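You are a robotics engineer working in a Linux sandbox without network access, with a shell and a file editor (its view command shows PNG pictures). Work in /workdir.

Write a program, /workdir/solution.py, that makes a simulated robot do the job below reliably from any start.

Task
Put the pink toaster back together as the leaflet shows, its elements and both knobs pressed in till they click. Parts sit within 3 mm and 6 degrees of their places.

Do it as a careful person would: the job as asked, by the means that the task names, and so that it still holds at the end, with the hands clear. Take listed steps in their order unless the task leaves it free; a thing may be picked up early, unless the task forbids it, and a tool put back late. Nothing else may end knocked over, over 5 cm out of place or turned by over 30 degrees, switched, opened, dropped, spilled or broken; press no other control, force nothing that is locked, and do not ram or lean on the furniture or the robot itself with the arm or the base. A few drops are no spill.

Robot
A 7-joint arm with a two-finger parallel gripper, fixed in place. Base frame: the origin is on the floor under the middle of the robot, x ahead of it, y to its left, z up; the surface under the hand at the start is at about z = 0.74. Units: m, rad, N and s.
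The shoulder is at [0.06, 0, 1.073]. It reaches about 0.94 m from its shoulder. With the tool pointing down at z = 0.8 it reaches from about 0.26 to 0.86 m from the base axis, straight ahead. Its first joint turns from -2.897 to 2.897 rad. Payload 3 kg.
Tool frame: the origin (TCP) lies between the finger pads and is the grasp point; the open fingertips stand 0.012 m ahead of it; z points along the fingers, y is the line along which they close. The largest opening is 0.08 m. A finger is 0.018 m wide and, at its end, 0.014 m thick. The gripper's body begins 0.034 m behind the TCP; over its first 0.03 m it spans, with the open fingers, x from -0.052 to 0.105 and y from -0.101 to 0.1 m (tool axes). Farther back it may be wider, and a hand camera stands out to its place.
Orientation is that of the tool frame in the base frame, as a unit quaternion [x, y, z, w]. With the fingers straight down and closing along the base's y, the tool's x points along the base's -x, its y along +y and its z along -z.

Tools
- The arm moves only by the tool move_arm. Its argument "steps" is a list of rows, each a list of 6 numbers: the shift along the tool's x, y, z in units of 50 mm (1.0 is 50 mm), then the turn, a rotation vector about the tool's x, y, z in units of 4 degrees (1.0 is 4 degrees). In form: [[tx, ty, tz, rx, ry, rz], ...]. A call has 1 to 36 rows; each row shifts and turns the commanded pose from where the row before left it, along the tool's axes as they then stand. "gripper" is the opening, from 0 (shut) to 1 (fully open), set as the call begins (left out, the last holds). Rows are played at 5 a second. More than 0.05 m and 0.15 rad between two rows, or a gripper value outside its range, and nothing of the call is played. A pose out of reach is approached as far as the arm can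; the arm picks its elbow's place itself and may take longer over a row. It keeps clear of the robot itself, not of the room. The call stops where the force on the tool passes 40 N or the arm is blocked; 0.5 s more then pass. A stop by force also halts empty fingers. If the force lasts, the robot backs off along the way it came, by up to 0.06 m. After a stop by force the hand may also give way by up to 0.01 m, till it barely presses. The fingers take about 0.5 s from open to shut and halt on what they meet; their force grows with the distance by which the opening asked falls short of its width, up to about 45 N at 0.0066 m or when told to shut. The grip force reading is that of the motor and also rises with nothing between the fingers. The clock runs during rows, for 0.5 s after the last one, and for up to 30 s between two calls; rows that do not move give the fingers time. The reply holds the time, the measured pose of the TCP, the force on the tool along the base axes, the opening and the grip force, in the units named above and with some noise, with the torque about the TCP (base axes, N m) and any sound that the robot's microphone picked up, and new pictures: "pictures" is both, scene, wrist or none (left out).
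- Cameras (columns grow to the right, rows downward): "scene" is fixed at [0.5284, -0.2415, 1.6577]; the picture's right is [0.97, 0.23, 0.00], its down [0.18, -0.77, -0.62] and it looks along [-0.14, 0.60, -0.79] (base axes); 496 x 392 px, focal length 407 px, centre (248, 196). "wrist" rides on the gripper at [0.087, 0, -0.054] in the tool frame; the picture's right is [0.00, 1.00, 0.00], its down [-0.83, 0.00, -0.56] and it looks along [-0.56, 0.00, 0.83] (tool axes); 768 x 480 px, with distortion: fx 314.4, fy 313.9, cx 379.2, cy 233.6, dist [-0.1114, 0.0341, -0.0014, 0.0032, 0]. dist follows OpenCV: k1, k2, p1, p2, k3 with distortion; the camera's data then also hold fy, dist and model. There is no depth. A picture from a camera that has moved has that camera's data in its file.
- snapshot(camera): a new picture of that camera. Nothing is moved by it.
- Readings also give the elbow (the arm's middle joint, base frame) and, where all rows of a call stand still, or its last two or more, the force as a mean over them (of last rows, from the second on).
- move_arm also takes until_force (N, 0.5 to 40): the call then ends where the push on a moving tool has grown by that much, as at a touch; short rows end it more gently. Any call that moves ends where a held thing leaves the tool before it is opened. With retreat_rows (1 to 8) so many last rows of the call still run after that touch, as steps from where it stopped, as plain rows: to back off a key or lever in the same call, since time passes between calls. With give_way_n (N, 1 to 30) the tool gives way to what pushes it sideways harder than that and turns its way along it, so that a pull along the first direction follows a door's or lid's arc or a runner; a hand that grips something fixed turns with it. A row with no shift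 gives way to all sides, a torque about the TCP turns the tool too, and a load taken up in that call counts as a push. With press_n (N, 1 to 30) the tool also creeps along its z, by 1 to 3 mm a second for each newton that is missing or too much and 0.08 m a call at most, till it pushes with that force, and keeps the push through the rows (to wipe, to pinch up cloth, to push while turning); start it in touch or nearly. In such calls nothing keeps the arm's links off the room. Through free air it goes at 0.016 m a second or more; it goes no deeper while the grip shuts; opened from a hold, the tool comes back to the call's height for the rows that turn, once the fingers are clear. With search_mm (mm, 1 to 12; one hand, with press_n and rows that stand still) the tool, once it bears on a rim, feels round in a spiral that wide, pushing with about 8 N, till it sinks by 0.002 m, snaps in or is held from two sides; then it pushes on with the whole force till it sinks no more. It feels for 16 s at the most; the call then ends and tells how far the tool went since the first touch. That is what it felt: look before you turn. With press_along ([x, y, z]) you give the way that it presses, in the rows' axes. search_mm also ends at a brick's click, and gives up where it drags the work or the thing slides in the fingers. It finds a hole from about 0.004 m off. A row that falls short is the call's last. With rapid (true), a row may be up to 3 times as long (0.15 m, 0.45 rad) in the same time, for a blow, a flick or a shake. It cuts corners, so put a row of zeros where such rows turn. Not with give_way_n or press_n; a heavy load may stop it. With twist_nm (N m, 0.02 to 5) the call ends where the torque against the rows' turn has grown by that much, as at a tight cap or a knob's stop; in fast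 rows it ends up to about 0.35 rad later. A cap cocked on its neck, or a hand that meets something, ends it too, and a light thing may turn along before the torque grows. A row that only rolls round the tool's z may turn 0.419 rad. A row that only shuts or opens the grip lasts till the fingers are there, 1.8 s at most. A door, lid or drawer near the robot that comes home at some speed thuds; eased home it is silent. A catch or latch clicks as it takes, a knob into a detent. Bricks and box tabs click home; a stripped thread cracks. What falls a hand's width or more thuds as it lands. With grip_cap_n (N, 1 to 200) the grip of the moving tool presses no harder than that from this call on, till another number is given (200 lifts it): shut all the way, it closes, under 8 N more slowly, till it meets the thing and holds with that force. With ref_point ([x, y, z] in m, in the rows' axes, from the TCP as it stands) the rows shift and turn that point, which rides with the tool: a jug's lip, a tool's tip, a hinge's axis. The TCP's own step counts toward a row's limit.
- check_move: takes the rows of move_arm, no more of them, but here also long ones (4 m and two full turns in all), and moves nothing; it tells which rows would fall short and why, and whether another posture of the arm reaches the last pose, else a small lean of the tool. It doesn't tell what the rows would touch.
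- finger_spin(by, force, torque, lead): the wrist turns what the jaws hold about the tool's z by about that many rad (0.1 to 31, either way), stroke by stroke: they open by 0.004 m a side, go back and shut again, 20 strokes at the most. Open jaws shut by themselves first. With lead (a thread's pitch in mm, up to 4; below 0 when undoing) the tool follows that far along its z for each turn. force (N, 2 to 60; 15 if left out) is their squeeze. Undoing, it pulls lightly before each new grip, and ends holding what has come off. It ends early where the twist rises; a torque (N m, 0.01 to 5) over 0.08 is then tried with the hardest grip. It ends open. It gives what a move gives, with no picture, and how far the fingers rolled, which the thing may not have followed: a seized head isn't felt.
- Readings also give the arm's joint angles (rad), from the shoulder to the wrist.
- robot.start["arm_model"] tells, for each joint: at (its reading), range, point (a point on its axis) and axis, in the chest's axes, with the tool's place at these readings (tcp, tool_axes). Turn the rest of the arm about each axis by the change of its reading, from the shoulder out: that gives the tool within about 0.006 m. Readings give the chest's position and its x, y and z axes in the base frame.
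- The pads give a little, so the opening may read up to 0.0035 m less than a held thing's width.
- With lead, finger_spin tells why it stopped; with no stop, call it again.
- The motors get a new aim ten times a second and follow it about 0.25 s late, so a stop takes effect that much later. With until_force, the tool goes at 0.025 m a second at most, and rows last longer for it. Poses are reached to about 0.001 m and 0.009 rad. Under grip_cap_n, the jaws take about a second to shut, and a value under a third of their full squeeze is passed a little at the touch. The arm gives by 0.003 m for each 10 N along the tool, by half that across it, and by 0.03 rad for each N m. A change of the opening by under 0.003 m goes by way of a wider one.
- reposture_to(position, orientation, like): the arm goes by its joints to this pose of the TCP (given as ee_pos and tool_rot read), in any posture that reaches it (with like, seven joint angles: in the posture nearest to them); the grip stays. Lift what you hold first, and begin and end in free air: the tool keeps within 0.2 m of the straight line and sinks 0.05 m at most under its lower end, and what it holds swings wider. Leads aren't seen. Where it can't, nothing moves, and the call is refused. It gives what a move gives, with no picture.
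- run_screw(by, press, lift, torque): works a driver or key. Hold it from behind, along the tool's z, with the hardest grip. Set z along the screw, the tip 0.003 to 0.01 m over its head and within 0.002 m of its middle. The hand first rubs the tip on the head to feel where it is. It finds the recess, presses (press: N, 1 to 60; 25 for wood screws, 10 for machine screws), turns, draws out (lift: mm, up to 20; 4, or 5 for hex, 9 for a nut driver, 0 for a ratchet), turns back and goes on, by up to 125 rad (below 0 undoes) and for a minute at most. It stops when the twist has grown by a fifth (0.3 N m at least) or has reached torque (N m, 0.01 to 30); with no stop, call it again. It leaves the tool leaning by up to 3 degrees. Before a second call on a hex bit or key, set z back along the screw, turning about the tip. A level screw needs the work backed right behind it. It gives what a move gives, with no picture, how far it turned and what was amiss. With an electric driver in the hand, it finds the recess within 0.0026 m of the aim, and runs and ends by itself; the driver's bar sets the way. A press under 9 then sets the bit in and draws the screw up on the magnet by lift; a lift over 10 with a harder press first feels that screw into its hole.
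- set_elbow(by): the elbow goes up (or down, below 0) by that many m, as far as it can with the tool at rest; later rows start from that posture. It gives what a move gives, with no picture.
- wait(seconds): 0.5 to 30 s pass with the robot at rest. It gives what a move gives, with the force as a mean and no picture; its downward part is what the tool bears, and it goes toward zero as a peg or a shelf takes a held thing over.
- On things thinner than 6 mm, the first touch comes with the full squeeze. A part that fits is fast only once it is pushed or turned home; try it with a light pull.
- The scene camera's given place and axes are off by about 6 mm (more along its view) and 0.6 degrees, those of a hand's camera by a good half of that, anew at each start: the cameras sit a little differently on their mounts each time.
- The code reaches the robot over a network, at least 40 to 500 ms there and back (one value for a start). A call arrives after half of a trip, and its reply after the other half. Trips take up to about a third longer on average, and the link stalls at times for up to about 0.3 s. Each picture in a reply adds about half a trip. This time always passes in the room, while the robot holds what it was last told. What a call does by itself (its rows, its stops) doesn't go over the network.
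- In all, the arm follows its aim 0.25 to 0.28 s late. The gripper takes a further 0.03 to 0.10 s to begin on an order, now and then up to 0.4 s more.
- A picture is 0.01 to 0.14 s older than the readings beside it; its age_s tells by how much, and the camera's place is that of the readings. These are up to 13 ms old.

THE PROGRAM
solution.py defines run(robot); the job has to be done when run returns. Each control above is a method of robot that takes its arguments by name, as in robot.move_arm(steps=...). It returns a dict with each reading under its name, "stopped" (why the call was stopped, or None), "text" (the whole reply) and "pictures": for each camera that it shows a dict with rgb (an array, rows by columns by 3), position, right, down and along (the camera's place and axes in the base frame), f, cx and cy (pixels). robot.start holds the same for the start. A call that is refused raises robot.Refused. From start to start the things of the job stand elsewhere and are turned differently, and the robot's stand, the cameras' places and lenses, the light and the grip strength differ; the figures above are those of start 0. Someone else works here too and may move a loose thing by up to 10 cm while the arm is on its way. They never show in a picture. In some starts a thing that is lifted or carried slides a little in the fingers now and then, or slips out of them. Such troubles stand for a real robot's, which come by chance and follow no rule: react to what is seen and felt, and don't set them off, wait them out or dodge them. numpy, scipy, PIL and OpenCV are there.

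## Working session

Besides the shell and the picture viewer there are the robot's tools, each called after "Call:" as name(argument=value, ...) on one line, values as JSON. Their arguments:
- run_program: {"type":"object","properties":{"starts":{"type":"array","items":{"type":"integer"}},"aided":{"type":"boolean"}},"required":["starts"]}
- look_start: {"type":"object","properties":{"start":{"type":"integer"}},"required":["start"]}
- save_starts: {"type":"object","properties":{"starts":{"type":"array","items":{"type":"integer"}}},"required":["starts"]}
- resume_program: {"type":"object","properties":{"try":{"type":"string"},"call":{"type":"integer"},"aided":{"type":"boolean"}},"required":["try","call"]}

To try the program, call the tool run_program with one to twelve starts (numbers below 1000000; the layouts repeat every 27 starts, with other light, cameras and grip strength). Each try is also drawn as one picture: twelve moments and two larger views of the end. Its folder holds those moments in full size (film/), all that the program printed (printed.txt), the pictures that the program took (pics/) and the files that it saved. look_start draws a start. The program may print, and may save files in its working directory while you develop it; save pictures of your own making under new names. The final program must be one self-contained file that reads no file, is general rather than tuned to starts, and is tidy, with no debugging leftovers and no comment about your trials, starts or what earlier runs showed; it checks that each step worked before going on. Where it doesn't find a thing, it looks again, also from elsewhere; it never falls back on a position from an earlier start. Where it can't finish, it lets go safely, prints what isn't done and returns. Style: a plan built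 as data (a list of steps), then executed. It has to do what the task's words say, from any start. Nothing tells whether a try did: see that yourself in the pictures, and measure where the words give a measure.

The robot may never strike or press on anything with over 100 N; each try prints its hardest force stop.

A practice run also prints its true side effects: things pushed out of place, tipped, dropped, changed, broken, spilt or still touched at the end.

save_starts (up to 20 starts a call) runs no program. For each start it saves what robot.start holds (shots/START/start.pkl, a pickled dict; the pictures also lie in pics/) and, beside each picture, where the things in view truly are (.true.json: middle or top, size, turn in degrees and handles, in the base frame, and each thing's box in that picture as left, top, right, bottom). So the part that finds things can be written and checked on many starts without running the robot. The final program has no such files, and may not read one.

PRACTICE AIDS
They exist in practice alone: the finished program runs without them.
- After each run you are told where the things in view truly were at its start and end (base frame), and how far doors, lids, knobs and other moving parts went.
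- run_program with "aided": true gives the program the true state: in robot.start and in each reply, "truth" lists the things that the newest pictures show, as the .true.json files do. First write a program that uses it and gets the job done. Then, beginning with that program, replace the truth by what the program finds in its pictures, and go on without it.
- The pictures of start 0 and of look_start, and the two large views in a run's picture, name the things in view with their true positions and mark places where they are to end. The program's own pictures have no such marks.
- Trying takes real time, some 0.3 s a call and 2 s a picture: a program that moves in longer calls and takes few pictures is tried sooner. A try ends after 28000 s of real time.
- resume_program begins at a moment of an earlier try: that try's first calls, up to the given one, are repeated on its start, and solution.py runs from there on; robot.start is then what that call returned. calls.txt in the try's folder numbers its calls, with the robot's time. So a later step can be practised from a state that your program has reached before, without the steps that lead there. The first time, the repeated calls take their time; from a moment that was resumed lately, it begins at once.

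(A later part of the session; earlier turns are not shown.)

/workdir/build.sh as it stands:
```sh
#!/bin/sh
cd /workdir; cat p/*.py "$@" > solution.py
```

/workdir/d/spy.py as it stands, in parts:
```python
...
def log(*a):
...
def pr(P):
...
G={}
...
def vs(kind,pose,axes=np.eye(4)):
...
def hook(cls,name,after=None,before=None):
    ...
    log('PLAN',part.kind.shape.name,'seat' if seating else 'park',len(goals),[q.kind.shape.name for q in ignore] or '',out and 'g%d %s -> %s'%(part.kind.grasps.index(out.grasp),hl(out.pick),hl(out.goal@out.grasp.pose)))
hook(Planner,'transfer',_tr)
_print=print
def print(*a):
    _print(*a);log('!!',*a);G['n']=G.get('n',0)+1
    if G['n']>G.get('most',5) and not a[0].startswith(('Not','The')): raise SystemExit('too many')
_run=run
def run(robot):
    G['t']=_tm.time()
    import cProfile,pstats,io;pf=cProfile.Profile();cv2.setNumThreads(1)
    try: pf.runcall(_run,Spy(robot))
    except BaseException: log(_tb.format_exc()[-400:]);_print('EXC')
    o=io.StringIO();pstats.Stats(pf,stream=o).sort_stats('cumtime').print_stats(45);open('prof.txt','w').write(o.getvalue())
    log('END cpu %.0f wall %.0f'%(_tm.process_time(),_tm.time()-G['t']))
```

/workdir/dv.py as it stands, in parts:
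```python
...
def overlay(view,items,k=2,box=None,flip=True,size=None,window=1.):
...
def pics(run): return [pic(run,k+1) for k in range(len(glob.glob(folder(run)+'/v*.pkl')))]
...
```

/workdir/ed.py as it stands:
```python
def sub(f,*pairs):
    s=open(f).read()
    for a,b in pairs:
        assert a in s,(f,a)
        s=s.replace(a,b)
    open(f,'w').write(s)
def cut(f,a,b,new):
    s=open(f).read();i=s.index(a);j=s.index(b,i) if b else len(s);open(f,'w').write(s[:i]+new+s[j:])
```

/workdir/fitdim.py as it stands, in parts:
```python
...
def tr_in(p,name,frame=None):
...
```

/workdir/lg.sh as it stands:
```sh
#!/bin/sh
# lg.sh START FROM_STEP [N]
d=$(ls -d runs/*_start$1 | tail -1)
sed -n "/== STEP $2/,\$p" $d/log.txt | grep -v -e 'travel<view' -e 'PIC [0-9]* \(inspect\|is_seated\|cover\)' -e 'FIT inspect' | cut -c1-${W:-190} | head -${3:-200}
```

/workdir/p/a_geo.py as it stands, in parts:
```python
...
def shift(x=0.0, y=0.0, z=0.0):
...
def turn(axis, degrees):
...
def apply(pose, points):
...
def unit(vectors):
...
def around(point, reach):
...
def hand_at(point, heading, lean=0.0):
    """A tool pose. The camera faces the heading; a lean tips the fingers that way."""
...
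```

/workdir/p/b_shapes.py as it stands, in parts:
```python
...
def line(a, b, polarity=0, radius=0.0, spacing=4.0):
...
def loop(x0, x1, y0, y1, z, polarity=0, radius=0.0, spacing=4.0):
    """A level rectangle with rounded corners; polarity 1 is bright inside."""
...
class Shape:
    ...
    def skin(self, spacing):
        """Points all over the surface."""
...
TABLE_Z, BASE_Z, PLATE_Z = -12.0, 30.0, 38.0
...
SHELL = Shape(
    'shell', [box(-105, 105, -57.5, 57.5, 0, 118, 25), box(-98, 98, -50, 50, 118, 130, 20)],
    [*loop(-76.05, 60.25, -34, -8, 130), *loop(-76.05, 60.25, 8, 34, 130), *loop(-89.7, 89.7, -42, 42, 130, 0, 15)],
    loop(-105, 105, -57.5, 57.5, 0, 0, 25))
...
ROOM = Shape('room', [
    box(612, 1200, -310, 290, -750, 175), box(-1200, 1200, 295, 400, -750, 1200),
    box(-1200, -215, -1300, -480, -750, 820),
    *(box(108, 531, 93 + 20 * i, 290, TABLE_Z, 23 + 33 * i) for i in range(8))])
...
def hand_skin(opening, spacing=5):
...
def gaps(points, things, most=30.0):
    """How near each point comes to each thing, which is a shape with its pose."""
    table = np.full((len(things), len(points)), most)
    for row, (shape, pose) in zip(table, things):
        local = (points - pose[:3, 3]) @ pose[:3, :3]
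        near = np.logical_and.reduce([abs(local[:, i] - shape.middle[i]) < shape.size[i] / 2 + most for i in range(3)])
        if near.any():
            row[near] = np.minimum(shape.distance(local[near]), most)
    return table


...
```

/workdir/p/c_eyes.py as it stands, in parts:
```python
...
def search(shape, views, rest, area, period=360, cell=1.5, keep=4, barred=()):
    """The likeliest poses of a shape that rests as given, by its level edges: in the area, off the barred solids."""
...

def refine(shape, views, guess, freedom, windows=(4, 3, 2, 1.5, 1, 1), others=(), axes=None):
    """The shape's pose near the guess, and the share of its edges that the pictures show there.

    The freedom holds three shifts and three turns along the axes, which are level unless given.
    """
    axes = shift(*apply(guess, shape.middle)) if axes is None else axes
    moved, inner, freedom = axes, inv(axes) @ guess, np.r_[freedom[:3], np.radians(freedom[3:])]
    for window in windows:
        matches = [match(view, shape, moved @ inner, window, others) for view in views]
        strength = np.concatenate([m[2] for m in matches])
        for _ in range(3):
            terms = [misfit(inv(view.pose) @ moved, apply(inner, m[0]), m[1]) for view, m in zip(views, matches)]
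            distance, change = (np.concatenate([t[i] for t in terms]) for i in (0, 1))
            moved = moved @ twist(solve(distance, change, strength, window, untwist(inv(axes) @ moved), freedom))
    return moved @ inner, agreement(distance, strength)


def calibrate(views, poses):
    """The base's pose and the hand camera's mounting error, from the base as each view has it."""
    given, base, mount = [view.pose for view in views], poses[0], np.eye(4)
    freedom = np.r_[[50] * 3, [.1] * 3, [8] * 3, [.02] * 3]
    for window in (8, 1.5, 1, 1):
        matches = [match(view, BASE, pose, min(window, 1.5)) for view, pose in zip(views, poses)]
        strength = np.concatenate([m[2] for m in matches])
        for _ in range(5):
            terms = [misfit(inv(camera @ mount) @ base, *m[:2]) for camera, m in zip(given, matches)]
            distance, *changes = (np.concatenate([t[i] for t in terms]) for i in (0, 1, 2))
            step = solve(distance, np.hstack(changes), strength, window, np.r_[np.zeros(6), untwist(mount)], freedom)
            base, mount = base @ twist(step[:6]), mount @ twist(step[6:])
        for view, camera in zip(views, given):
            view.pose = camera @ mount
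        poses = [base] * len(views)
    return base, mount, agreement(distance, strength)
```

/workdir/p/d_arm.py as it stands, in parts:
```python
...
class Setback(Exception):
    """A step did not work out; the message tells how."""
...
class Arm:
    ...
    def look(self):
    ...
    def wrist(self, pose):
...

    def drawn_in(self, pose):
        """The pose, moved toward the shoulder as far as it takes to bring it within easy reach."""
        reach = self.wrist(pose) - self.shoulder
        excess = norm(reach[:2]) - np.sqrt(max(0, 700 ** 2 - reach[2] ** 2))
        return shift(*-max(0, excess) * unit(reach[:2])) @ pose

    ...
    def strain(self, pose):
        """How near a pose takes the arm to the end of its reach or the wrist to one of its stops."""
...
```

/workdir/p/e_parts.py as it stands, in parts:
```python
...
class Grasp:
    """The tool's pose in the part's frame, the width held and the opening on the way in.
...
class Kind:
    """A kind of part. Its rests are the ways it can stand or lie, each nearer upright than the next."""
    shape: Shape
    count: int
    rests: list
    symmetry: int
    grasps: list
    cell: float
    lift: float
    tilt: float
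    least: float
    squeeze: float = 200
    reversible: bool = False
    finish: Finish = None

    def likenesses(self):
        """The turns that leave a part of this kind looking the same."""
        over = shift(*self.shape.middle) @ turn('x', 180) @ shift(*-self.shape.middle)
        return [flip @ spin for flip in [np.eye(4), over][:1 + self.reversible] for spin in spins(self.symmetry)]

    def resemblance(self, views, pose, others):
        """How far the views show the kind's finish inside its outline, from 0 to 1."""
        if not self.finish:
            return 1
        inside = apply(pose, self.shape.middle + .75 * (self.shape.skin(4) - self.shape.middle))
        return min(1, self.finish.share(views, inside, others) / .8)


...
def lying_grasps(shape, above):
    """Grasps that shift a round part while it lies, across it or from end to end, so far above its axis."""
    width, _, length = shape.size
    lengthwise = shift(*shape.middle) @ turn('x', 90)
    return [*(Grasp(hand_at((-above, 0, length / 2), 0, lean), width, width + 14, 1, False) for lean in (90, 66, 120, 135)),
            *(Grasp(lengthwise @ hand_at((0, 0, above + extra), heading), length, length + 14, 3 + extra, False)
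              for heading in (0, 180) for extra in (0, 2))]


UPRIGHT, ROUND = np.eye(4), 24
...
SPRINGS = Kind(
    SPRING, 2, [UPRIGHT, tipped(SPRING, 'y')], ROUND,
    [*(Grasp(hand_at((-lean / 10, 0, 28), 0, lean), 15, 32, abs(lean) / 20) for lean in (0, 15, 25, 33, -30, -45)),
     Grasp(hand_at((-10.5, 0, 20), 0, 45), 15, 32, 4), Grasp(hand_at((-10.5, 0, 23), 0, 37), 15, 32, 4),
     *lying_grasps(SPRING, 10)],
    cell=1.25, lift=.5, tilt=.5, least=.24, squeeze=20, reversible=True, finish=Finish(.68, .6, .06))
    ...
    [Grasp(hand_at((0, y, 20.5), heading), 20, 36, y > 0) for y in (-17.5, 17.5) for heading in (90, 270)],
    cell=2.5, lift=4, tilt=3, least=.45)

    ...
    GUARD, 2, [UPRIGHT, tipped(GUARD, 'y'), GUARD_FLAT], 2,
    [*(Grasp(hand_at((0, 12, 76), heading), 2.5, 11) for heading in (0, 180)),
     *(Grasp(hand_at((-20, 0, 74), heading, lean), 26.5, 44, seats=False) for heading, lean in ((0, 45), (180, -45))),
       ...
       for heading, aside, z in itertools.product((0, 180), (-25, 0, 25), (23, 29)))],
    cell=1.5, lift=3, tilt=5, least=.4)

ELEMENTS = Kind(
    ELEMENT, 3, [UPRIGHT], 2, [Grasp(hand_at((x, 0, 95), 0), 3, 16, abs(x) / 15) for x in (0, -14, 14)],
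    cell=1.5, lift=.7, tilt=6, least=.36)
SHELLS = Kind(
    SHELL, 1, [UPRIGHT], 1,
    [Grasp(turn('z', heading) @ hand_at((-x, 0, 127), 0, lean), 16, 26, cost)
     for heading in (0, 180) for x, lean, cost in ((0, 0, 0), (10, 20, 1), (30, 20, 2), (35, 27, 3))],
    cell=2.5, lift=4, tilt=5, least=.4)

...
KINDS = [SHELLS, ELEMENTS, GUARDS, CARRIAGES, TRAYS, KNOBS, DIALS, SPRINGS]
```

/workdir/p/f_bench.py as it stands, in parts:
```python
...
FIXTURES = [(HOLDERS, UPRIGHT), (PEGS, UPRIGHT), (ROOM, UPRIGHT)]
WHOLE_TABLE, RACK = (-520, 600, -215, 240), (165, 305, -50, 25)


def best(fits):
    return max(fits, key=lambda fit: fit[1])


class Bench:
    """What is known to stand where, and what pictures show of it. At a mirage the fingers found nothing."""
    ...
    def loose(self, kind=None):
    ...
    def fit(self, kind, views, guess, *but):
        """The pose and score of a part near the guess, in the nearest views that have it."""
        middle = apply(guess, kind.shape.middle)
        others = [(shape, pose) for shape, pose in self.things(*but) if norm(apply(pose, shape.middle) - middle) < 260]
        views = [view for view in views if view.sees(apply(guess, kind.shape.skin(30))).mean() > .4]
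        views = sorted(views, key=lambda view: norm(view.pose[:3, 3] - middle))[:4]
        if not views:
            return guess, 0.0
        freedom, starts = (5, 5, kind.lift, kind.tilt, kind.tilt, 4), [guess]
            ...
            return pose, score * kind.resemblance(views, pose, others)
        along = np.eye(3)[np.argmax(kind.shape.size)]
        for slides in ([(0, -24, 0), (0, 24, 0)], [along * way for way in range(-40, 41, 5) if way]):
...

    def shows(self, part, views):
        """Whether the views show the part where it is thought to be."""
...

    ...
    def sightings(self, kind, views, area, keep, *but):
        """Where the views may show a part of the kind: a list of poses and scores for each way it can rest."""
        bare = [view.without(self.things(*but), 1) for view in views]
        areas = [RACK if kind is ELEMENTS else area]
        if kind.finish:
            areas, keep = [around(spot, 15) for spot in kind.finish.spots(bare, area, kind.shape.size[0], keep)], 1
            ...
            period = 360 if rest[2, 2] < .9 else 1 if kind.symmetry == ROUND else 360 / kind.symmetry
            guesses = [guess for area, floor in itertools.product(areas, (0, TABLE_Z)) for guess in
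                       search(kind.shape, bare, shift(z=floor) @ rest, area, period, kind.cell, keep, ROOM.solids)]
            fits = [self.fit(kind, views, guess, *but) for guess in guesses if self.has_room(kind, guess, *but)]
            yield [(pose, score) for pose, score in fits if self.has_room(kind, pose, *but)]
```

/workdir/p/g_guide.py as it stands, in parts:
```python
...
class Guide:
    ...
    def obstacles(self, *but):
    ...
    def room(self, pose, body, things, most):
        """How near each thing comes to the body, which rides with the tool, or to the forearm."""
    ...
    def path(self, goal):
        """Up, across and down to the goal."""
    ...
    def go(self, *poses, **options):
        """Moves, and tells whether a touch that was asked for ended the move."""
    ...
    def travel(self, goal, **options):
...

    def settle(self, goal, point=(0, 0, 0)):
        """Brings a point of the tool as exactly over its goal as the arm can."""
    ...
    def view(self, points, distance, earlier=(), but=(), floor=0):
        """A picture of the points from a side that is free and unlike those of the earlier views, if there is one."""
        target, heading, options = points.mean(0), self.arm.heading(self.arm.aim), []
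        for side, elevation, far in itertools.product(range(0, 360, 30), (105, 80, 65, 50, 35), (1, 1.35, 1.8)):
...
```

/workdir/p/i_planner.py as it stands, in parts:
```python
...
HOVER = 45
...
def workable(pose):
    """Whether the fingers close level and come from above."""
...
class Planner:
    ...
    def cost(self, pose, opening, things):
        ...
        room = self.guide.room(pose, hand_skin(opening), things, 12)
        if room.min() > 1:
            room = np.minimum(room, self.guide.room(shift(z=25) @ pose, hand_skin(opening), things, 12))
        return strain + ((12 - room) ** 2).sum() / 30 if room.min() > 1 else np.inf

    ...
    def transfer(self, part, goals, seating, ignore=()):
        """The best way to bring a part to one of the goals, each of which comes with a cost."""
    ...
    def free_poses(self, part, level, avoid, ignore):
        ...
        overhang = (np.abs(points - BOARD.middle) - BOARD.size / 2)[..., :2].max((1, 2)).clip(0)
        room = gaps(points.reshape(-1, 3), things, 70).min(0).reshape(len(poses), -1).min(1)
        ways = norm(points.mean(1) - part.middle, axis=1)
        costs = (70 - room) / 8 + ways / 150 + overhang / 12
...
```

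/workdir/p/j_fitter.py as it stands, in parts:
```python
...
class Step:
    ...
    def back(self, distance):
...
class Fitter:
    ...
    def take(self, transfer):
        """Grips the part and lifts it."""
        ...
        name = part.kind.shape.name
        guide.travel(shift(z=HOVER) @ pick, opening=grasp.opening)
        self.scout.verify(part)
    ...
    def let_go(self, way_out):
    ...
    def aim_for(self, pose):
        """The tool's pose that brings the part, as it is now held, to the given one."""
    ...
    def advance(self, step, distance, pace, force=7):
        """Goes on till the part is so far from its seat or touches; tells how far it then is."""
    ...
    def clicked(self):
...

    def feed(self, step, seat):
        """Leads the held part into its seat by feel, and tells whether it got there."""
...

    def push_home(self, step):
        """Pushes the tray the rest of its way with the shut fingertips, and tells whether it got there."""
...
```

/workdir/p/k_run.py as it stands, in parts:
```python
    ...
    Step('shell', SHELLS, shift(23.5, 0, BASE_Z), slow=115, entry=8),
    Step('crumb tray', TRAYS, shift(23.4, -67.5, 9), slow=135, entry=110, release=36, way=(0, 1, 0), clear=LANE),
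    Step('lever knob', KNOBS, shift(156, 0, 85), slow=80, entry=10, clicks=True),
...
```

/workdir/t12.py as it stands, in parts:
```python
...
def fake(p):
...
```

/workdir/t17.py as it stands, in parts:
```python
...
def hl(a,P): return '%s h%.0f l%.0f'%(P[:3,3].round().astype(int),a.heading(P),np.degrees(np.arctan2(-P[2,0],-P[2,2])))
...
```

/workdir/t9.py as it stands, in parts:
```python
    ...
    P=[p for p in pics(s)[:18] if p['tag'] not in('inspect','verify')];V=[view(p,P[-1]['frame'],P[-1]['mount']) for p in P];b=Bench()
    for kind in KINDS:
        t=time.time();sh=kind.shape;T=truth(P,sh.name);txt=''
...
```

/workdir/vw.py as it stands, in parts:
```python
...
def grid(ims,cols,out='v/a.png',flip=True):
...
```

```bash
cd /workdir; python3 - <<'E'
from ed import *
sub('p/e_parts.py',("(35, 27, 3))","(35, 27, 3), (32, 34, 3))"),
("[*(Grasp(hand_at((0, 12, 76), heading), 2.5, 11) for heading in (0, 180)),","[*(Grasp(hand_at((0, 12, z), heading), 2.5, 11, z - 73) for heading in (0, 180) for z in (73, 76)),"),
("hand_at((x, 0, 95), 0), 3, 16","hand_at((x, 0, 93), 0), 3, 16"),
("    finish: Finish = None\n","    finish: Finish = None\n    shows_held: bool = False\n"),
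("cell=2.5, lift=4, tilt=3, least=.45)","cell=2.5, lift=4, tilt=3, least=.42, shows_held=True)"),
("cell=1.5, lift=3, tilt=5, least=.4)","cell=1.5, lift=3, tilt=5, least=.4, shows_held=True)"),
("cell=2.5, lift=4, tilt=5, least=.4)","cell=2.5, lift=4, tilt=5, least=.4, shows_held=True)"))
sub('p/k_run.py',("slow=135, entry=110","slow=117, entry=110"))
sub('p/c_eyes.py',("def calibrate(",'''def refine_hold(shape, view, hand, hold):
    """Where a shape is in the hand, which it may have slid or turned in, and its score."""
    def fit(start, *windows):
        return refine(shape, [view], start @ hold, (1, .4, 1, .4, 1, .4), windows, axes=start)

    starts = [shift(z=-drop) @ hand @ turn('y', tilt) for drop in range(-3, 12, 2) for tilt in range(-8, 9)]
    starts.sort(key=lambda start: -fit(start, 2.5)[1])
    pose, score = best(fit(start, 2, 1.5, 1, 1) for start in starts[:4])
    return inv(hand) @ pose, score


def calibrate('''),("def refine(shape","""def best(fits):
    return max(fits, key=lambda fit: fit[1])


def refine(shape"""))
sub('p/f_bench.py',("""def best(fits):
    return max(fits, key=lambda fit: fit[1])


""",""))
cut('p/j_fitter.py',"    def feed(self","    def push_home(",'''    def check_hold(self):
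        """Learns how the part has slid in the fingers, where the camera can tell."""
        guide, kind = self.guide, self.guide.held.kind
        if kind.shows_held:
            hold, score = refine_hold(kind.shape, self.arm.look(), self.arm.pose, guide.hold)
            slides = apply(hold, kind.shape.skin(30)) - apply(guide.hold, kind.shape.skin(30))
            if score > kind.least and norm(slides, axis=1).max() > 2.5:
                guide.hold = hold

    def feel_for_opening(self, step):
        self.guide.go(rest=10, press_n=12, search_mm=3, press_along=list(step.way @ self.arm.pose[:3, :3]))

    def slide_in(self, step):
        for _ in range(3):
            if self.advance(step, max(step.entry - 5, step.release - 2), 1.5) < step.entry - 3:
                break
            self.feel_for_opening(step)
        return self.advance(step, step.release - 2, 1.5 if step.entry < 20 else 4) < step.release + 2.5

    def press_in(self, step):
        for force in (7, 7, 14, 25):
            if not self.clicked():
                self.advance(step, -6, 1.5, force)
            if not self.clicked() and force < 20:
                self.feel_for_opening(step)
        return self.clicked()

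    def feed(self, step, seat):
        """Leads the held part into its seat by feel, and tells whether it got there."""
        guide, goal, foot = self.guide, self.aim_for(seat), self.guide.hold[:3, 3]
        self.arm.heard = ''
        guide.settle(step.back(step.slow) @ goal, foot)
        short = self.advance(step, step.entry + 5, 5)
        if short > step.entry + 16:
            return False
        if not self.clicked():
            guide.settle(step.back(short) @ goal, foot)
        return self.press_in(step) if step.clicks else self.slide_in(step)

    def insert(self, step, transfer):
        self.take(transfer)
        seat = step.back(-step.release) @ transfer.goal
        for _ in range(2):
            self.guide.travel(step.back(step.slow) @ self.aim_for(seat))
            self.check_hold()
            if self.feed(step, seat):
                self.let_go(step.back(40))
                transfer.part.pose = seat
                return
            self.guide.go(step.back(step.slow - step.short(transfer.part)) @ self.arm.pose, step=8)
        raise Setback(f'the {step.kind.shape.name} does not go in')

''')
sub('p/j_fitter.py',("""        guide.travel(shift(z=HOVER) @ pick""","""        guide.unwind()
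        guide.travel(shift(z=HOVER) @ pick"""))
sub('p/g_guide.py',("""    def settle(self""",'''    def unwind(self):
        """Takes the empty hand up to free air and gives the arm its plain posture again, if it has lost it."""
        if self.arm.is_wound():
            bearing = self.arm.bearing(UPRIGHT)
            self.go(*self.path(hand_at((*(self.arm.shoulder[:2] - 450 * unit(self.arm.shoulder[:2])), 300), bearing)))
            self.arm.unwind()

    def settle(self'''),("""        target, heading, options = points""","""        self.unwind()
        target, heading, options = points"""))
sub('p/d_arm.py',("""    def drawn_in(self""",'''    def is_wound(self):
        """Whether the upper arm or the forearm has rolled over."""
        return np.abs(self.reply['joint angles'])[[2, 4]].max() > 1.7

    def unwind(self):
        """Brings the tool, which points down with the camera outward, back to where it is with the elbow up."""
        x, y, _ = self.reply['ee_pos']
        self.reply = self.robot.reposture_to(position=self.reply['ee_pos'], orientation=self.reply['tool_rot'],
                                             like=[float(np.arctan2(y, x)), 0, 0, 2, 0, 1.1, 0])
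        self.aim = self.pose

    def drawn_in(self'''))
sub('d/spy.py',("hook(Planner,'transfer',_tr)","""hook(Planner,'transfer',_tr)
def _ch(s,out):
    g=s.guide
    if not g.held.kind.shows_held: s.arm.look()
    elif not np.allclose(G['hold'],g.hold): log('NEWHOLD',vs(g.held.kind,s.arm.pose@g.hold,s.arm.pose))
hook(Fitter,'check_hold',_ch,lambda s:G.update(hold=s.guide.hold))
def _rec(s):
    if s.guide.held and s.arm.opening<1.01:
        s.arm.robot.snapshot(camera='wrist');log('DROP',G['step'],vs(s.guide.held.kind,s.guide.held.pose),'from',s.taken_from[:3,3].round())
hook(Fitter,'recover',before=_rec)"""))
E
./build.sh d/spy.py; python3 -c "import solution"; (timeout 400 python3 t17.py 9 14 21 > o1.txt 2>&1 &) ; timeout 400 python3 t17.py 3 5 15 16 7 > o2.txt 2>&1; sleep 25; cat o1.txt o2.txt | cut -c1-500
```

```text
9 9s PARK knob [ -52 -201   16] h165 l0>[-120 -175   16] h165 l0 | dial [-170 -104   18] h60 l27>[-116  -22   48] h0 l27 c4,10
14 61s PARK knob [  38 -192   16] h152 l0>[-120 -175   16] h165 l0 | PARK shell [-302    6  127] h180 l20>[  70 -175  127] h180 l20 | PARK spring [-284   84   16] h270 l-45>[-242   41   28] h240 l-45
21 29s PARK shell [-282    6  127] h180 l20>[  30 -155  127] h180 l20
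3 38s PARK shell [-282    6  127] h180 l20>[ 155 -149  127] h240 l20 | PARK dial [  12 -176   19] h181 l-25>[-220  -15   19] h270 l-25 | dial [-220  -20   18] h90 l27>[-116  -22   48] h0 l27 c4,9
5 31s PARK shell [-282    6  127] h180 l20>[ 110 -155  127] h180 l20
15 9s PARK dial [   4 -190   19] h172 l-25>[-140 -175   19] h180 l-25
16 16s PARK dial [-174  -80   18] h88 l27>[-156 -172   18] h210 l27 | PARK knob [ -13 -177   19] h176 l-25>[-260   25   19] h270 l-25
7 12s PARK knob [-9 99  4] h276 l0>[-140 -175   16] h180 l0 | PARK dial [ -41 -193   19] h170 l-25>[-240    5   19] h195 l-25
```

Call:
run_program(starts=[352,354,357,358,359,360,363,365,366,370,373,374], aided=true)

```text
start 352: the program ran to its end; ended at 407 s after 165 calls; force stops 0; side effects: none; picture: runs/018_start352/film.png
truly, at the start (base frame, m): copper spring middle [0.193, 0.846, 0.747], turned -47.0 degrees; copper spring middle [0.134, 0.513, 0.767], turned 160.0 degrees; bread carriage middle [0.429, 0.242, 0.773], turned -45.0 degrees; wire guard middle [0.548, 0.322, 0.79], turned 45.0 degrees; wire guard middle [0.669, 0.194, 0.753], turned -68.0 degrees; pink toaster shell middle [0.098, 0.798, 0.817], turned -45.0 degrees; crumb tray middle [-0.015, 0.716, 0.762], turned 45.0 degrees; heating element middle [0.44, 0.43, 0.801], turned 45.0 degrees; heating element middle [0.47, 0.399, 0.801], turned 45.0 degrees; heating element middle [0.501, 0.369, 0.801], turned 45.0 degrees; red lever knob middle [0.168, 0.459, 0.762], turned 179.0 degrees; cream dial middle [0.294, 0.731, 0.749], turned 36.0 degrees; toaster base middle [0.309, 0.567, 0.81], turned -45.0 degrees; toaster parts board middle [0.274, 0.521, 0.754], turned -45.0 degrees; toaster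 leaflet middle [0.672, 0.48, 0.873], turned -45.0 degrees
truly, at the end (base frame, m): copper spring middle [0.193, 0.846, 0.747], turned -47.0 degrees; copper spring middle [0.4, 0.516, 0.805], turned 100.0 degrees; bread carriage middle [0.429, 0.242, 0.773], turned -45.0 degrees; wire guard middle [0.548, 0.322, 0.79], turned 45.0 degrees; wire guard middle [0.669, 0.194, 0.753], turned -68.0 degrees; pink toaster shell middle [0.098, 0.798, 0.817], turned -45.0 degrees; crumb tray middle [-0.015, 0.716, 0.762], turned 45.0 degrees; heating element middle [0.44, 0.43, 0.801], turned 45.0 degrees; heating element middle [0.47, 0.399, 0.801], turned 45.0 degrees; heating element middle [0.501, 0.369, 0.801], turned 45.0 degrees; red lever knob middle [0.168, 0.459, 0.762], turned 179.0 degrees; cream dial middle [0.294, 0.731, 0.749], turned 36.0 degrees; toaster base middle [0.309, 0.567, 0.81], turned -45.0 degrees; toaster parts board middle [0.274, 0.521, 0.754], turned -45.0 degrees
front spring: there is no way to take the spring
front spring: there is no way to take the spring
front spring: there is no way to take the spring
front spring: there is no way to take the spring
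Not done: front spring, carriage, back guard, front guard, middle element, back element, front element, shell, crumb tray, lever knob, dial

start 354: the simulator could not run this start; take another

start 357: the simulator could not run this start; take another

start 358: the program did not end by itself; ended at 128 s after 68 calls; force stops 0; side effects: none; picture: runs/018_start358/film.png
truly, at the start (base frame, m): copper spring middle [0.199, 0.619, 0.767], turned -112.0 degrees; copper spring middle [0.079, 0.554, 0.767], turned 133.0 degrees; bread carriage middle [0.429, 0.172, 0.773], turned -45.0 degrees; wire guard middle [0.666, 0.134, 0.778], turned -140.0 degrees; wire guard middle [0.598, 0.201, 0.79], turned 45.0 degrees; pink toaster shell middle [0.098, 0.727, 0.817], turned -45.0 degrees; crumb tray middle [-0.015, 0.645, 0.762], turned 45.0 degrees; heating element middle [0.44, 0.359, 0.801], turned 45.0 degrees; heating element middle [0.47, 0.329, 0.801], turned 45.0 degrees; heating element middle [0.501, 0.298, 0.801], turned 45.0 degrees; red lever knob middle [0.378, 0.579, 0.75], turned 6.0 degrees; cream dial middle [0.149, 0.395, 0.761], turned -10.0 degrees; toaster leaflet middle [0.672, 0.42, 0.873], turned -45.0 degrees
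truly, at the end (base frame, m): copper spring middle [0.199, 0.619, 0.767], turned -112.0 degrees; copper spring middle [0.079, 0.554, 0.767], turned 133.0 degrees; bread carriage middle [0.429, 0.172, 0.773], turned -45.0 degrees; wire guard middle [0.666, 0.134, 0.778], turned -140.0 degrees; wire guard middle [0.598, 0.201, 0.79], turned 45.0 degrees; pink toaster shell middle [0.098, 0.727, 0.817], turned -45.0 degrees; crumb tray middle [-0.015, 0.645, 0.762], turned 45.0 degrees; heating element middle [0.44, 0.359, 0.801], turned 45.0 degrees; heating element middle [0.47, 0.329, 0.801], turned 45.0 degrees; heating element middle [0.501, 0.298, 0.801], turned 45.0 degrees; red lever knob middle [0.378, 0.579, 0.75], turned 6.0 degrees; cream dial middle [0.149, 0.395, 0.761], turned -10.0 degrees; cooling rack middle [0.919, -0.142, 0.923], turned 135.0 degrees; toaster leaflet middle [0.672, 0.42, 0.873], turned -45.0 degrees; top dresser drawer middle [0.916, -0.216, 0.779], slid to 0.0 (shut 0.0, open 0.475)
truly, parts that move: top dresser drawer slides from 0 (shut) to 475 (open) mm: 0 at the start, 0 to 0 on the way, 0 at the end

start 359: the simulator could not run this start; take another

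start 360: the simulator could not run this start; take another

start 363: the simulator could not run this start; take another

start 365: the simulator could not run this start; take another

start 366: the simulator could not run this start; take another

start 370: the simulator could not run this start; take another

start 373: the simulator could not run this start; take another

start 374: the simulator could not run this start; take another
```

```bash
cd /workdir; free -m; ls -d runs/018*; for d in runs/018*; do echo $d $(ls $d | wc -l); tail -2 $d/log.txt | cut -c1-200; done; dmesg 2>/dev/null | tail -3; cat /sys/fs/cgroup/memory.max /sys/fs/cgroup/memory.peak /sys/fs/cgroup/memory.events 2>/dev/null; df -h /workdir | tail -1; du -sh runs; ps aux --sort=-rss | head -4 | cut -c1-150
```

```text
               total        used        free      shared  buff/cache   available
Mem:            3991         418        3410          13         425        3573
Swap:              0           0           0
runs/018_start352
runs/018_start354
runs/018_start357
runs/018_start358
runs/018_start359
runs/018_start360
runs/018_start363
runs/018_start365
runs/018_start366
runs/018_start370
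runs/018_start373
runs/018_start374
runs/018_start352 55
!! Not done: front spring, carriage, back guard, front guard, middle element, back element, front element, shell, crumb tray, lever knob, dial
END cpu 209 wall 1218
runs/018_start354 22
FIT inspect 0.53 shell [-273 18 63] y1 t1 true+[11.7 0.5 1.5] y1 t0 d [38.2 12.9 -2.3]
INSPECT True shell [-273 18 63] y1 t1 true+[11.7 0.5 1.5] y1 t0
runs/018_start357 55
211 PIC 51 _ch HELD spring [101 -23 148] y105 t0 true+[-0.2 -0. -0.3] y83 t1
212 t569 settle<feed [100.1 -19. 160.4] h105 l-30 e[-0.4 -1.6 0.2] F[0 0 1] w13.7
runs/018_start358 27
67 t128 travel<view [645.4 84.8 246.9] h120 l6 e[0.2 -0.2 -0.5] F[0 0 0] w80.0 q[0.1 0.8 0.1 1. 0.1 1.2 -1.2] b72
68 PIC 20 cover
runs/018_start359 55
265 t562 grip<take [-60.6 -153.3 29.1] h180 l-45 F[0 0 0] w75.3
266 t564 take<park [-59.4 -153.5 50.1] h180 l-45 e[1. 0.1 0.9] F[0 0 -1] w75.3
runs/018_start360 19
FIT inspect 0.45 element [191 -11 37] y90 t3 true+[-0.2 -0.9 12.2] y90 t3 d [-1.8 1.4 -0.3]
INSPECT True element [191 -12 49] y90 t3 true+[0.1 -0.3 0. ] y90 t3
runs/018_start363 52
PLAN guard park 60 None
PLAN guard park 60 None
runs/018_start365 19
45 t91 travel<view [-262.7 42.8 172.6] h240 l-49 e[-1.3 -1. -0.6] F[0 0 0] w80.2 q[1.4 0.9 -0.1 1.1 -1. 0.9 -1.4] b32
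46 PIC 15 cover
runs/018_start366 22
58 set_elbow t97 [1.5 -1.4 -1.5 1.6 -1.3 1.6 -0.6] > [2.2 -0.5 -2.8 1.6 -0.1 1. -1.1] dp [0.5 0.4 0.5]
59 PIC 18 cover
runs/018_start370 20
47 t79 travel<view [388.2 93. 199.8] h30 l21 e[0.1 -0.5 0.4] F[0 0 0] w80.1 q[0.9 0.5 -0.4 1.8 -0.1 0.6 0.9] b35
48 PIC 16 cover
runs/018_start373 23
61 t118 travel<view [646.5 71.9 246.7] h120 l6 e[1.7 -1.4 -0.4] F[0 1 0] w80.0 q[-0.4 0.6 -0.5 1.5 0.4 1.1 -1.5] b62
62 PIC 19 cover
runs/018_start374 54
259 t571 grip<take [184.1 -25.8 92.1] h90 l-0 F[0 0 0] w2.7
260 t573 take<insert [182.7 -25.4 111.6] h90 l-0 e[-1.1 0.4 -0.5] F[1 0 -1] w2.7
/dev/vda        252G  4.5G   77G   6% /
3.1G	runs
USER       PID %CPU %MEM    VSZ   RSS TTY      STAT START   TIME COMMAND
root         1  0.8  0.3  68332 13388 ?        S<Ll 16:43   2:39 /process_api --firecracker-init --addr 0.0.0.0:2024 --max-ws-buffer-size 32768 --bloc
agent    32579  0.0  0.1   7112  4232 ?        R    22:07   0:00 ps aux --sort=-rss
```

```bash
cd /workdir; rm -rf runs/00* runs/01[0-6]*/pics runs/01[78]*/pics; cat > mem.py <<'E'
import sys,runpy,resource
sys.argv=sys.argv[1:];runpy.run_path(sys.argv[0],run_name='__main__');print('peak MB',resource.getrusage(0).ru_maxrss//1024)
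E
python3 mem.py t9.py 278 | tail -1 & python3 mem.py t17.py 12 | tail -1; wait; python3 mem.py dv.py; W=150 ./lg.sh 352 'front spring' 24; grep -e SURVEY -e BASE runs/018_start352/log.txt | cut -c1-400
```

```text
peak MB 248
peak MB 498
peak MB 83
== STEP front spring cpu 160 wall 1082
INSPECT True spring [-278 107 -5] y-89 t90 true+[-0.1 -0.2 -0.3] y-2 t90
PLAN spring seat 1 None
PLAN spring park 5 None
PLAN spring park 11 None
PLAN spring seat 1 ['dial'] None
PLAN spring park 5 ['dial'] None
PLAN spring park 11 ['dial'] None
PLAN spring seat 1 ['tray'] None
PLAN spring park 5 ['tray'] None
PLAN spring park 23 ['tray'] None
PLAN spring seat 1 ['shell'] None
PLAN spring park 5 ['shell'] None
PLAN spring park 35 ['shell'] None
PLAN spring seat 1 ['dial', 'tray', 'shell'] None
PLAN spring park 5 ['dial', 'tray', 'shell'] None
PLAN spring park 36 ['dial', 'tray', 'shell'] None
!! front spring: there is no way to take the spring
144 t318 recover<complete [-185.9 55.3 235.9] h150 l6 e[-0.4 1.1 1. ] F[-1 0 -1] w80.0
INSPECT True spring [-278 107 -5] y90 t90 true+[-0.2 0.3 -0.3] y-2 t90
PLAN spring seat 1 None
PLAN spring park 5 None
PLAN spring park 11 None
PLAN spring seat 1 ['dial'] None
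BASE [313.6 573.2 752. ][-45.1 0. 0. ] mount [-1.2 4.2 -3.8][0.3 0.5 -0. ] 6
SURVEY shell [-311 5 65] | element [234 -12 50] | element [191 -12 50] | guard [343 -12 38] | guard [519 -16 2] | carriage [316 -152 21] | tray [-334 -132 9] | knob [-22 -184 10] | dial [-125 98 -2] | spring [-84 -170 15] | spring [-278 107 -5] | element [276 -12 50]
```

```bash
cd /workdir; cat > t23.py <<'E'
from t18 import *
p=pics(352)[-1];arm,b,g,pl=fake(p);f=types.SimpleNamespace(arm=arm,guide=g,bench=b)
b.parts=[q for q in b.parts if q.kind is not SHELLS];sp=b.loose(SPRINGS)[0];print(pr(sp.pose),arm.shoulder)
th=g.obstacles(sp)
for i,gr in enumerate(sp.kind.grasps):
    R=[]
    for al in sp.kind.likenesses():
        H=sp.pose@al@gr.pose
        if workable(H): r=g.room(H,hand_skin(gr.opening),th,12);R.append((norm(arm.wrist(H)-arm.shoulder).round(),hl(arm,H),round(arm.strain(H),1),r.min().round(1)))
    print(i,[tuple(map(str,r)) for r in sorted(R) if r[3]>-1][:2])
E
python3 t23.py | tr -d "'" | cut -c1-200
```

```text
[-278.1   92.5   -4.7] rv[-93.7  90.  177. ] [ 226.72 -584.35  321.04]
0 []
1 []
2 []
3 []
4 []
5 []
6 [(696.0, [-278  103    6] h269 l-45, 4.1, 0)]
7 []
8 [(776.0, [-278  108    5] h269 l0, inf, 4), (776.0, [-278  108    5] h89 l-0, inf, 4)]
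9 [(723.0, [-278  108    5] h269 l-24, inf, 2), (848.0, [-278  108    5] h89 l-24, inf, 2)]
10 []
11 []
12 []
13 []
14 []
15 []
```

```bash
cd /workdir; cat >> t23.py <<'E'
for i in (6,7,10,11):
    gr=sp.kind.grasps[i]
    for al in sp.kind.likenesses():
        H=sp.pose@al@gr.pose
        if workable(H) and abs(H[2,1])<.1: r=g.room(H,hand_skin(gr.opening),th,12);print(i,norm(arm.wrist(H)-arm.shoulder).round(),hl(arm,H),round(arm.strain(H),1),[(t[0].name,round(x,1)) for t,x in zip(th,r) if x<5])
E
python3 t23.py | tail -n +18 | tr -d "'" | sed 's/np.float64//g' | cut -c1-200
```

```text
6 920.0 [-278  113    6] h89 l-45 inf [(table, np.int64(2)), (room, np.int64(-51))]
6 696.0 [-278  103    6] h269 l-45 4.1 [(table, np.int64(2)), (board, np.int64(0))]
7 947.0 [-278  116    6] h89 l-53 inf [(table, np.int64(3)), (room, np.int64(-52))]
7 690.0 [-278  100    6] h269 l-53 5.6 [(table, np.int64(3)), (board, np.int64(-3))]
10 714.0 [-278  108    5] h89 l30 inf [(table, np.int64(2)), (board, np.int64(-1))]
10 867.0 [-278  108    5] h269 l30 inf [(table, np.int64(2)), (room, np.int64(-4))]
11 699.0 [-278  108    5] h89 l45 4.0 [(table, np.int64(-17)), (board, np.int64(-5))]
11 915.0 [-278  108    5] h269 l45 inf [(table, np.int64(-17)), (room, np.int64(-52))]
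```

```bash
cd /workdir; python3 - <<'E'
from ed import *
sub('p/b_shapes.py',("len(points)), most)","len(points)), float(most))"))
sub('p/e_parts.py',("for lean in (90, 66, 120, 135))","for lean in (90, 66, 56, 120, 135))"))
sub('p/i_planner.py',("if room.min() > 1:","if room.min() > 1.5:"),("if room.min() > 1 else","if room.min() > 1.5 else"),
("""        room = gaps(points.reshape(-1, 3), things, 70).min(0).reshape(len(poses), -1).min(1)
""","""        room = np.concatenate([gaps(batch.reshape(-1, 3), things, 70).min(0).reshape(len(batch), -1).min(1)
                               for batch in np.array_split(points, 40)])
"""))
sub('d/spy.py',("log('END cpu %.0f wall %.0f'%(_tm.process_time(),_tm.time()-G['t']))","import resource;log('END cpu %.0f wall %.0f MB %d'%(_tm.process_time(),_tm.time()-G['t'],resource.getrusage(0).ru_maxrss//1024))"))
E
cat > t24.py <<'E'
from t12 import *
P=pics(354);p=P[-1];arm,b,g,pl=fake(p);V=[view(q) for q in P if q['tag']=='inspect'][-2:];sh=b.loose(SHELLS)[0]
print([q['tag'] for q in P[-6:]],pr(sh.pose),tr_in(p,'shell')[0][:3]);Q,q=b.fit(SHELLS,V,sh.pose,sh);print(pr(Q),q)
for r in b.sightings(SHELLS,V,around(sh.middle,35),1,sh): print([(pr(Q),q) for Q,q in r])
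for dx in range(0,20,2): R,q=refine(SHELL,V,Q@shift(dx),(5,5,4,5,5,4),(2,));print(dx,R[:3,3].round(1),round(q,2),end=';')
grid([overlay(v,[(SHELL,Q)],k=1) for v in V],2,flip=False)
E
python3 t24.py; grep -e INSPECT -e SURVEY -e STEP runs/018_start354/log.txt | cut -c1-200;python3 mem.py t17.py 12 | tail -1
```

```text
['cover', 'cover', 'cover', 'cover', 'inspect', 'inspect'] [-310.2    5.7    0.5] rv[-0.1 -0.6 -0.1] (array([-261.48,   18.88,   64.71]), np.float64(1.0529114273916491), 0)
[-272.    18.5   -1.8] rv[ 1.  -1.   0.2] 0.5307431984389341
[('[-274.4   18.4   -1.9] rv[-179.1    1.5   -0.1]', 0.5568626668120358), ('[-276.6   23.1   -4.2] rv[-178.9    0.5   -1.9]', 0.5031207250338515)]
0 [-271.9   19.    -1.8] 0.52;2 [-270.7   18.9   -1.7] 0.53;4 [-269.8   18.7   -1.7] 0.52;6 [-265.2   18.7   -1.4] 0.52;8 [-263.1   18.8   -1.5] 0.53;10 [-260.8   18.6   -0.8] 0.6;12 [-259.7   18.7   -1. ] 0.59;14 [-259.5   18.8   -1.3] 0.58;16 [-259.6   19.4   -1.7] 0.53;18 [-253.7   18.3   -0.7] 0.5;INSPECT True shell [-273 18 63] y1 t1 true+[11.7 0.5 1.5] y1 t0
peak MB 123
```

View /workdir/v/a.png

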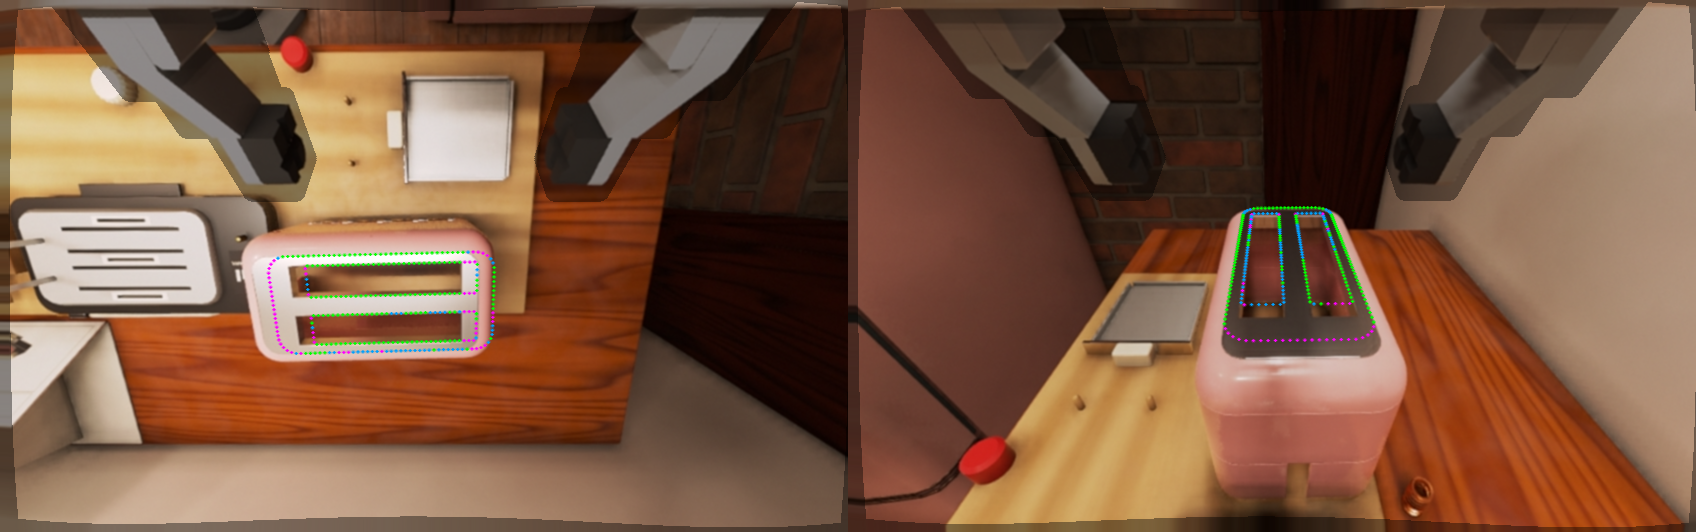

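```bash
cd /workdir; python3 - <<'E'
from ed import *
sub('p/b_shapes.py',("*loop(-89.7, 89.7, -42, 42, 130, 0, 15)],","""*loop(-89.7, 89.7, -42, 42, 130, 0, 15),
     *(s for x in (-76.05, 60.25) for y in (-33, 9) for s in line((x, y, 130), (x, y + 24, 130), spacing=2)),
     *(s for x in (-89.7, 89.7) for s in line((x, -27, 130), (x, 27, 130), spacing=1.5))],"""))
cut('p/f_bench.py',"        along = np.eye(3)[np.argmax","    def shows(",'''        for _ in range(3):
            other, _ = best(refine(kind.shape, views, pose @ mixup, freedom, (2,), others) for mixup in kind.mixups())
            other, merit = refine(kind.shape, views, other, freedom, (2, 1.5, 1, 1), others)
            if merit < score + .005:
                break
            pose, score = other, merit
        return pose, score

''')
sub('p/e_parts.py',("    def resemblance(",'''    def mixups(self):
        """Shifts and turns of a long part under which many of its edges fall on one another."""
        along, middle = np.eye(3)[np.argmax(self.shape.size)], self.shape.middle
        about = shift(*middle) @ turn('z', 180) @ shift(*-middle)
        return [*(shift(*along * way) for way in range(-40, 41, 4) if way), shift(y=-24), shift(y=24),
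                *(about @ shift(*along * way) for way in range(-20, 21, 4) if self.symmetry == 1)]

    def resemblance('''))
E
python3 t24.py 2>&1 | head -3 | cut -c1-250; (timeout 500 python3 t9.py 284 270 301 > o1.txt 2>&1 &) ; timeout 500 python3 t9.py 272 373 291 > o2.txt 2>&1; sleep 10; cat o1.txt o2.txt | grep -v -e knob -e dial -e spring | cut -c1-170
```

```text
['cover', 'cover', 'cover', 'cover', 'inspect', 'inspect'] [-310.2    5.7    0.5] rv[-0.1 -0.6 -0.1] (array([-261.48,   18.88,   64.71]), np.float64(1.0529114273916491), 0)
[-260.    17.6   -0.2] rv[ 1.1 -0.9 -0.2] 0.6371602340460727
[('[-258.5   18.7   -1.1] rv[ 0.9 -1.6  0.2]', 0.5795993899709406), ('[-276.3   15.2   -8.6] rv[ 1.2  1.6 -0.4]', 0.3819540889427487)]
284 shell 10s  0.53[ 1 -1  1] /
284 element 7s  0.50[0 0 1] 0.50[0 0 0] 0.30X(193,-3) /
284 guard 28s  0.51[ 0  0 -1] 0.46[ 0 -1  0] / 0.20X(358,0) / 0.16X(331,-3) /
284 carriage 5s  0.57[0 0 0] 0.19X(-402,-34) /
284 tray 8s  0.56[1 0 0] /
270 shell 11s  0.66[0 0 0] /
270 element 7s  0.53[-1  0  0] 0.51[0 0 0] 0.48[2 0 0] 0.20X(185,7) /
270 guard 14s  0.64[ 0  1 -1] 0.58[0 0 0] /
270 carriage 6s  0.61[ 0  0 -1] 0.17X(-401,-34) /
270 tray 10s  0.62[ 1  0 -1] /
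301 shell 9s  0.53[ 1 -2  2] /
301 element 7s  0.49[0 0 1] 0.45[1 1 1] 0.44[0 0 1] 0.34X(241,-12) /
301 guard 35s  0.46[0 0 0] / 0.45[0 0 1] / 0.11X(440,-14) /
301 carriage 6s  0.47[-1  0  0] /
301 tray 8s  0.52[0 0 0] /
272 shell 9s  0.59[-1  1  0] 0.41X(431,-37) /
272 element 12s  0.49[0 1 0] 0.48[0 1 0] 0.24X(271,-23) /
272 guard 34s  0.48[-1  1 -1] 0.45[-1  1 -1] / 0.28X(412,5) / 0.20X(422,-33) /
272 carriage 6s  0.54[-1  1 -1] 0.24X(-403,-33) /
272 tray 7s  0.56[0 1 0] /
373 shell 11s  0.62[-1  0 -1] /
373 element 9s  0.57[-1  0  0] 0.54[-1  0 -1] 0.54[0 0 0] /
373 guard 28s  0.60[-1  0 -1] 0.28X(-391,211) / 0.60[-1  0  0] /
373 carriage 6s  0.66[-1  0  0] 0.22X(414,74) /
373 tray 10s  0.66[-1  0 -1] /
291 shell 9s  0.65[0 0 0] /
291 element 10s  0.56[0 0 0] 0.53[0 0 0] 0.36X(193,-12) /
291 guard 17s  0.61[ 1  0 -1] 0.56[ 0  0 -1] /
291 carriage 7s  0.67[ 1  0 -1] 0.18X(418,-49) /
291 tray 10s  0.59[ 0  0 -1] /
```

```bash
cd /workdir; python3 - <<'E'
from ed import *
sub('p/f_bench.py',("WHOLE_TABLE, RACK = (-520, 600, -215, 240), (165, 305, -50, 25)","WHOLE_TABLE = (-520, 600, -215, 240)\nRACK_SLOTS = [shift(x, -12.4) @ turn('z', 90) for x in (190, 233, 276)]"),
("        areas = [RACK if kind is ELEMENTS else area]\n","        areas = [area]\n"),
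("""            guesses = [guess for area, floor in itertools.product(areas, (0, TABLE_Z)) for guess in
                       search(kind.shape, bare, shift(z=floor) @ rest, area, period, kind.cell, keep, ROOM.solids)]
""","""            guesses = RACK_SLOTS if kind is ELEMENTS and rest is UPRIGHT else [
                guess for area, floor in itertools.product(areas, (0, TABLE_Z))
                for guess in search(kind.shape, bare, shift(z=floor) @ rest, area, period, kind.cell, keep, ROOM.solids)]
"""))
sub('t9.py',("for kind in KINDS:","for kind in KINDS[:int(os.environ.get('N',9))]:"))
E
N=2 python3 t9.py 284 272 291 301 | grep element; ./build.sh d/spy.py
```

```text
284 element 1s  0.50[0 0 1] 0.50[0 0 0] 0.43[ 0 -1  1] /
272 element 1s  0.49[0 1 0] 0.47[-1  1  0] 0.41[1 1 0] /
291 element 1s  0.58[0 0 0] 0.53[0 0 0] 0.46[3 0 0] /
301 element 1s  0.46[0 0 1] 0.44[1 1 1] 0.44[0 0 1] /
```

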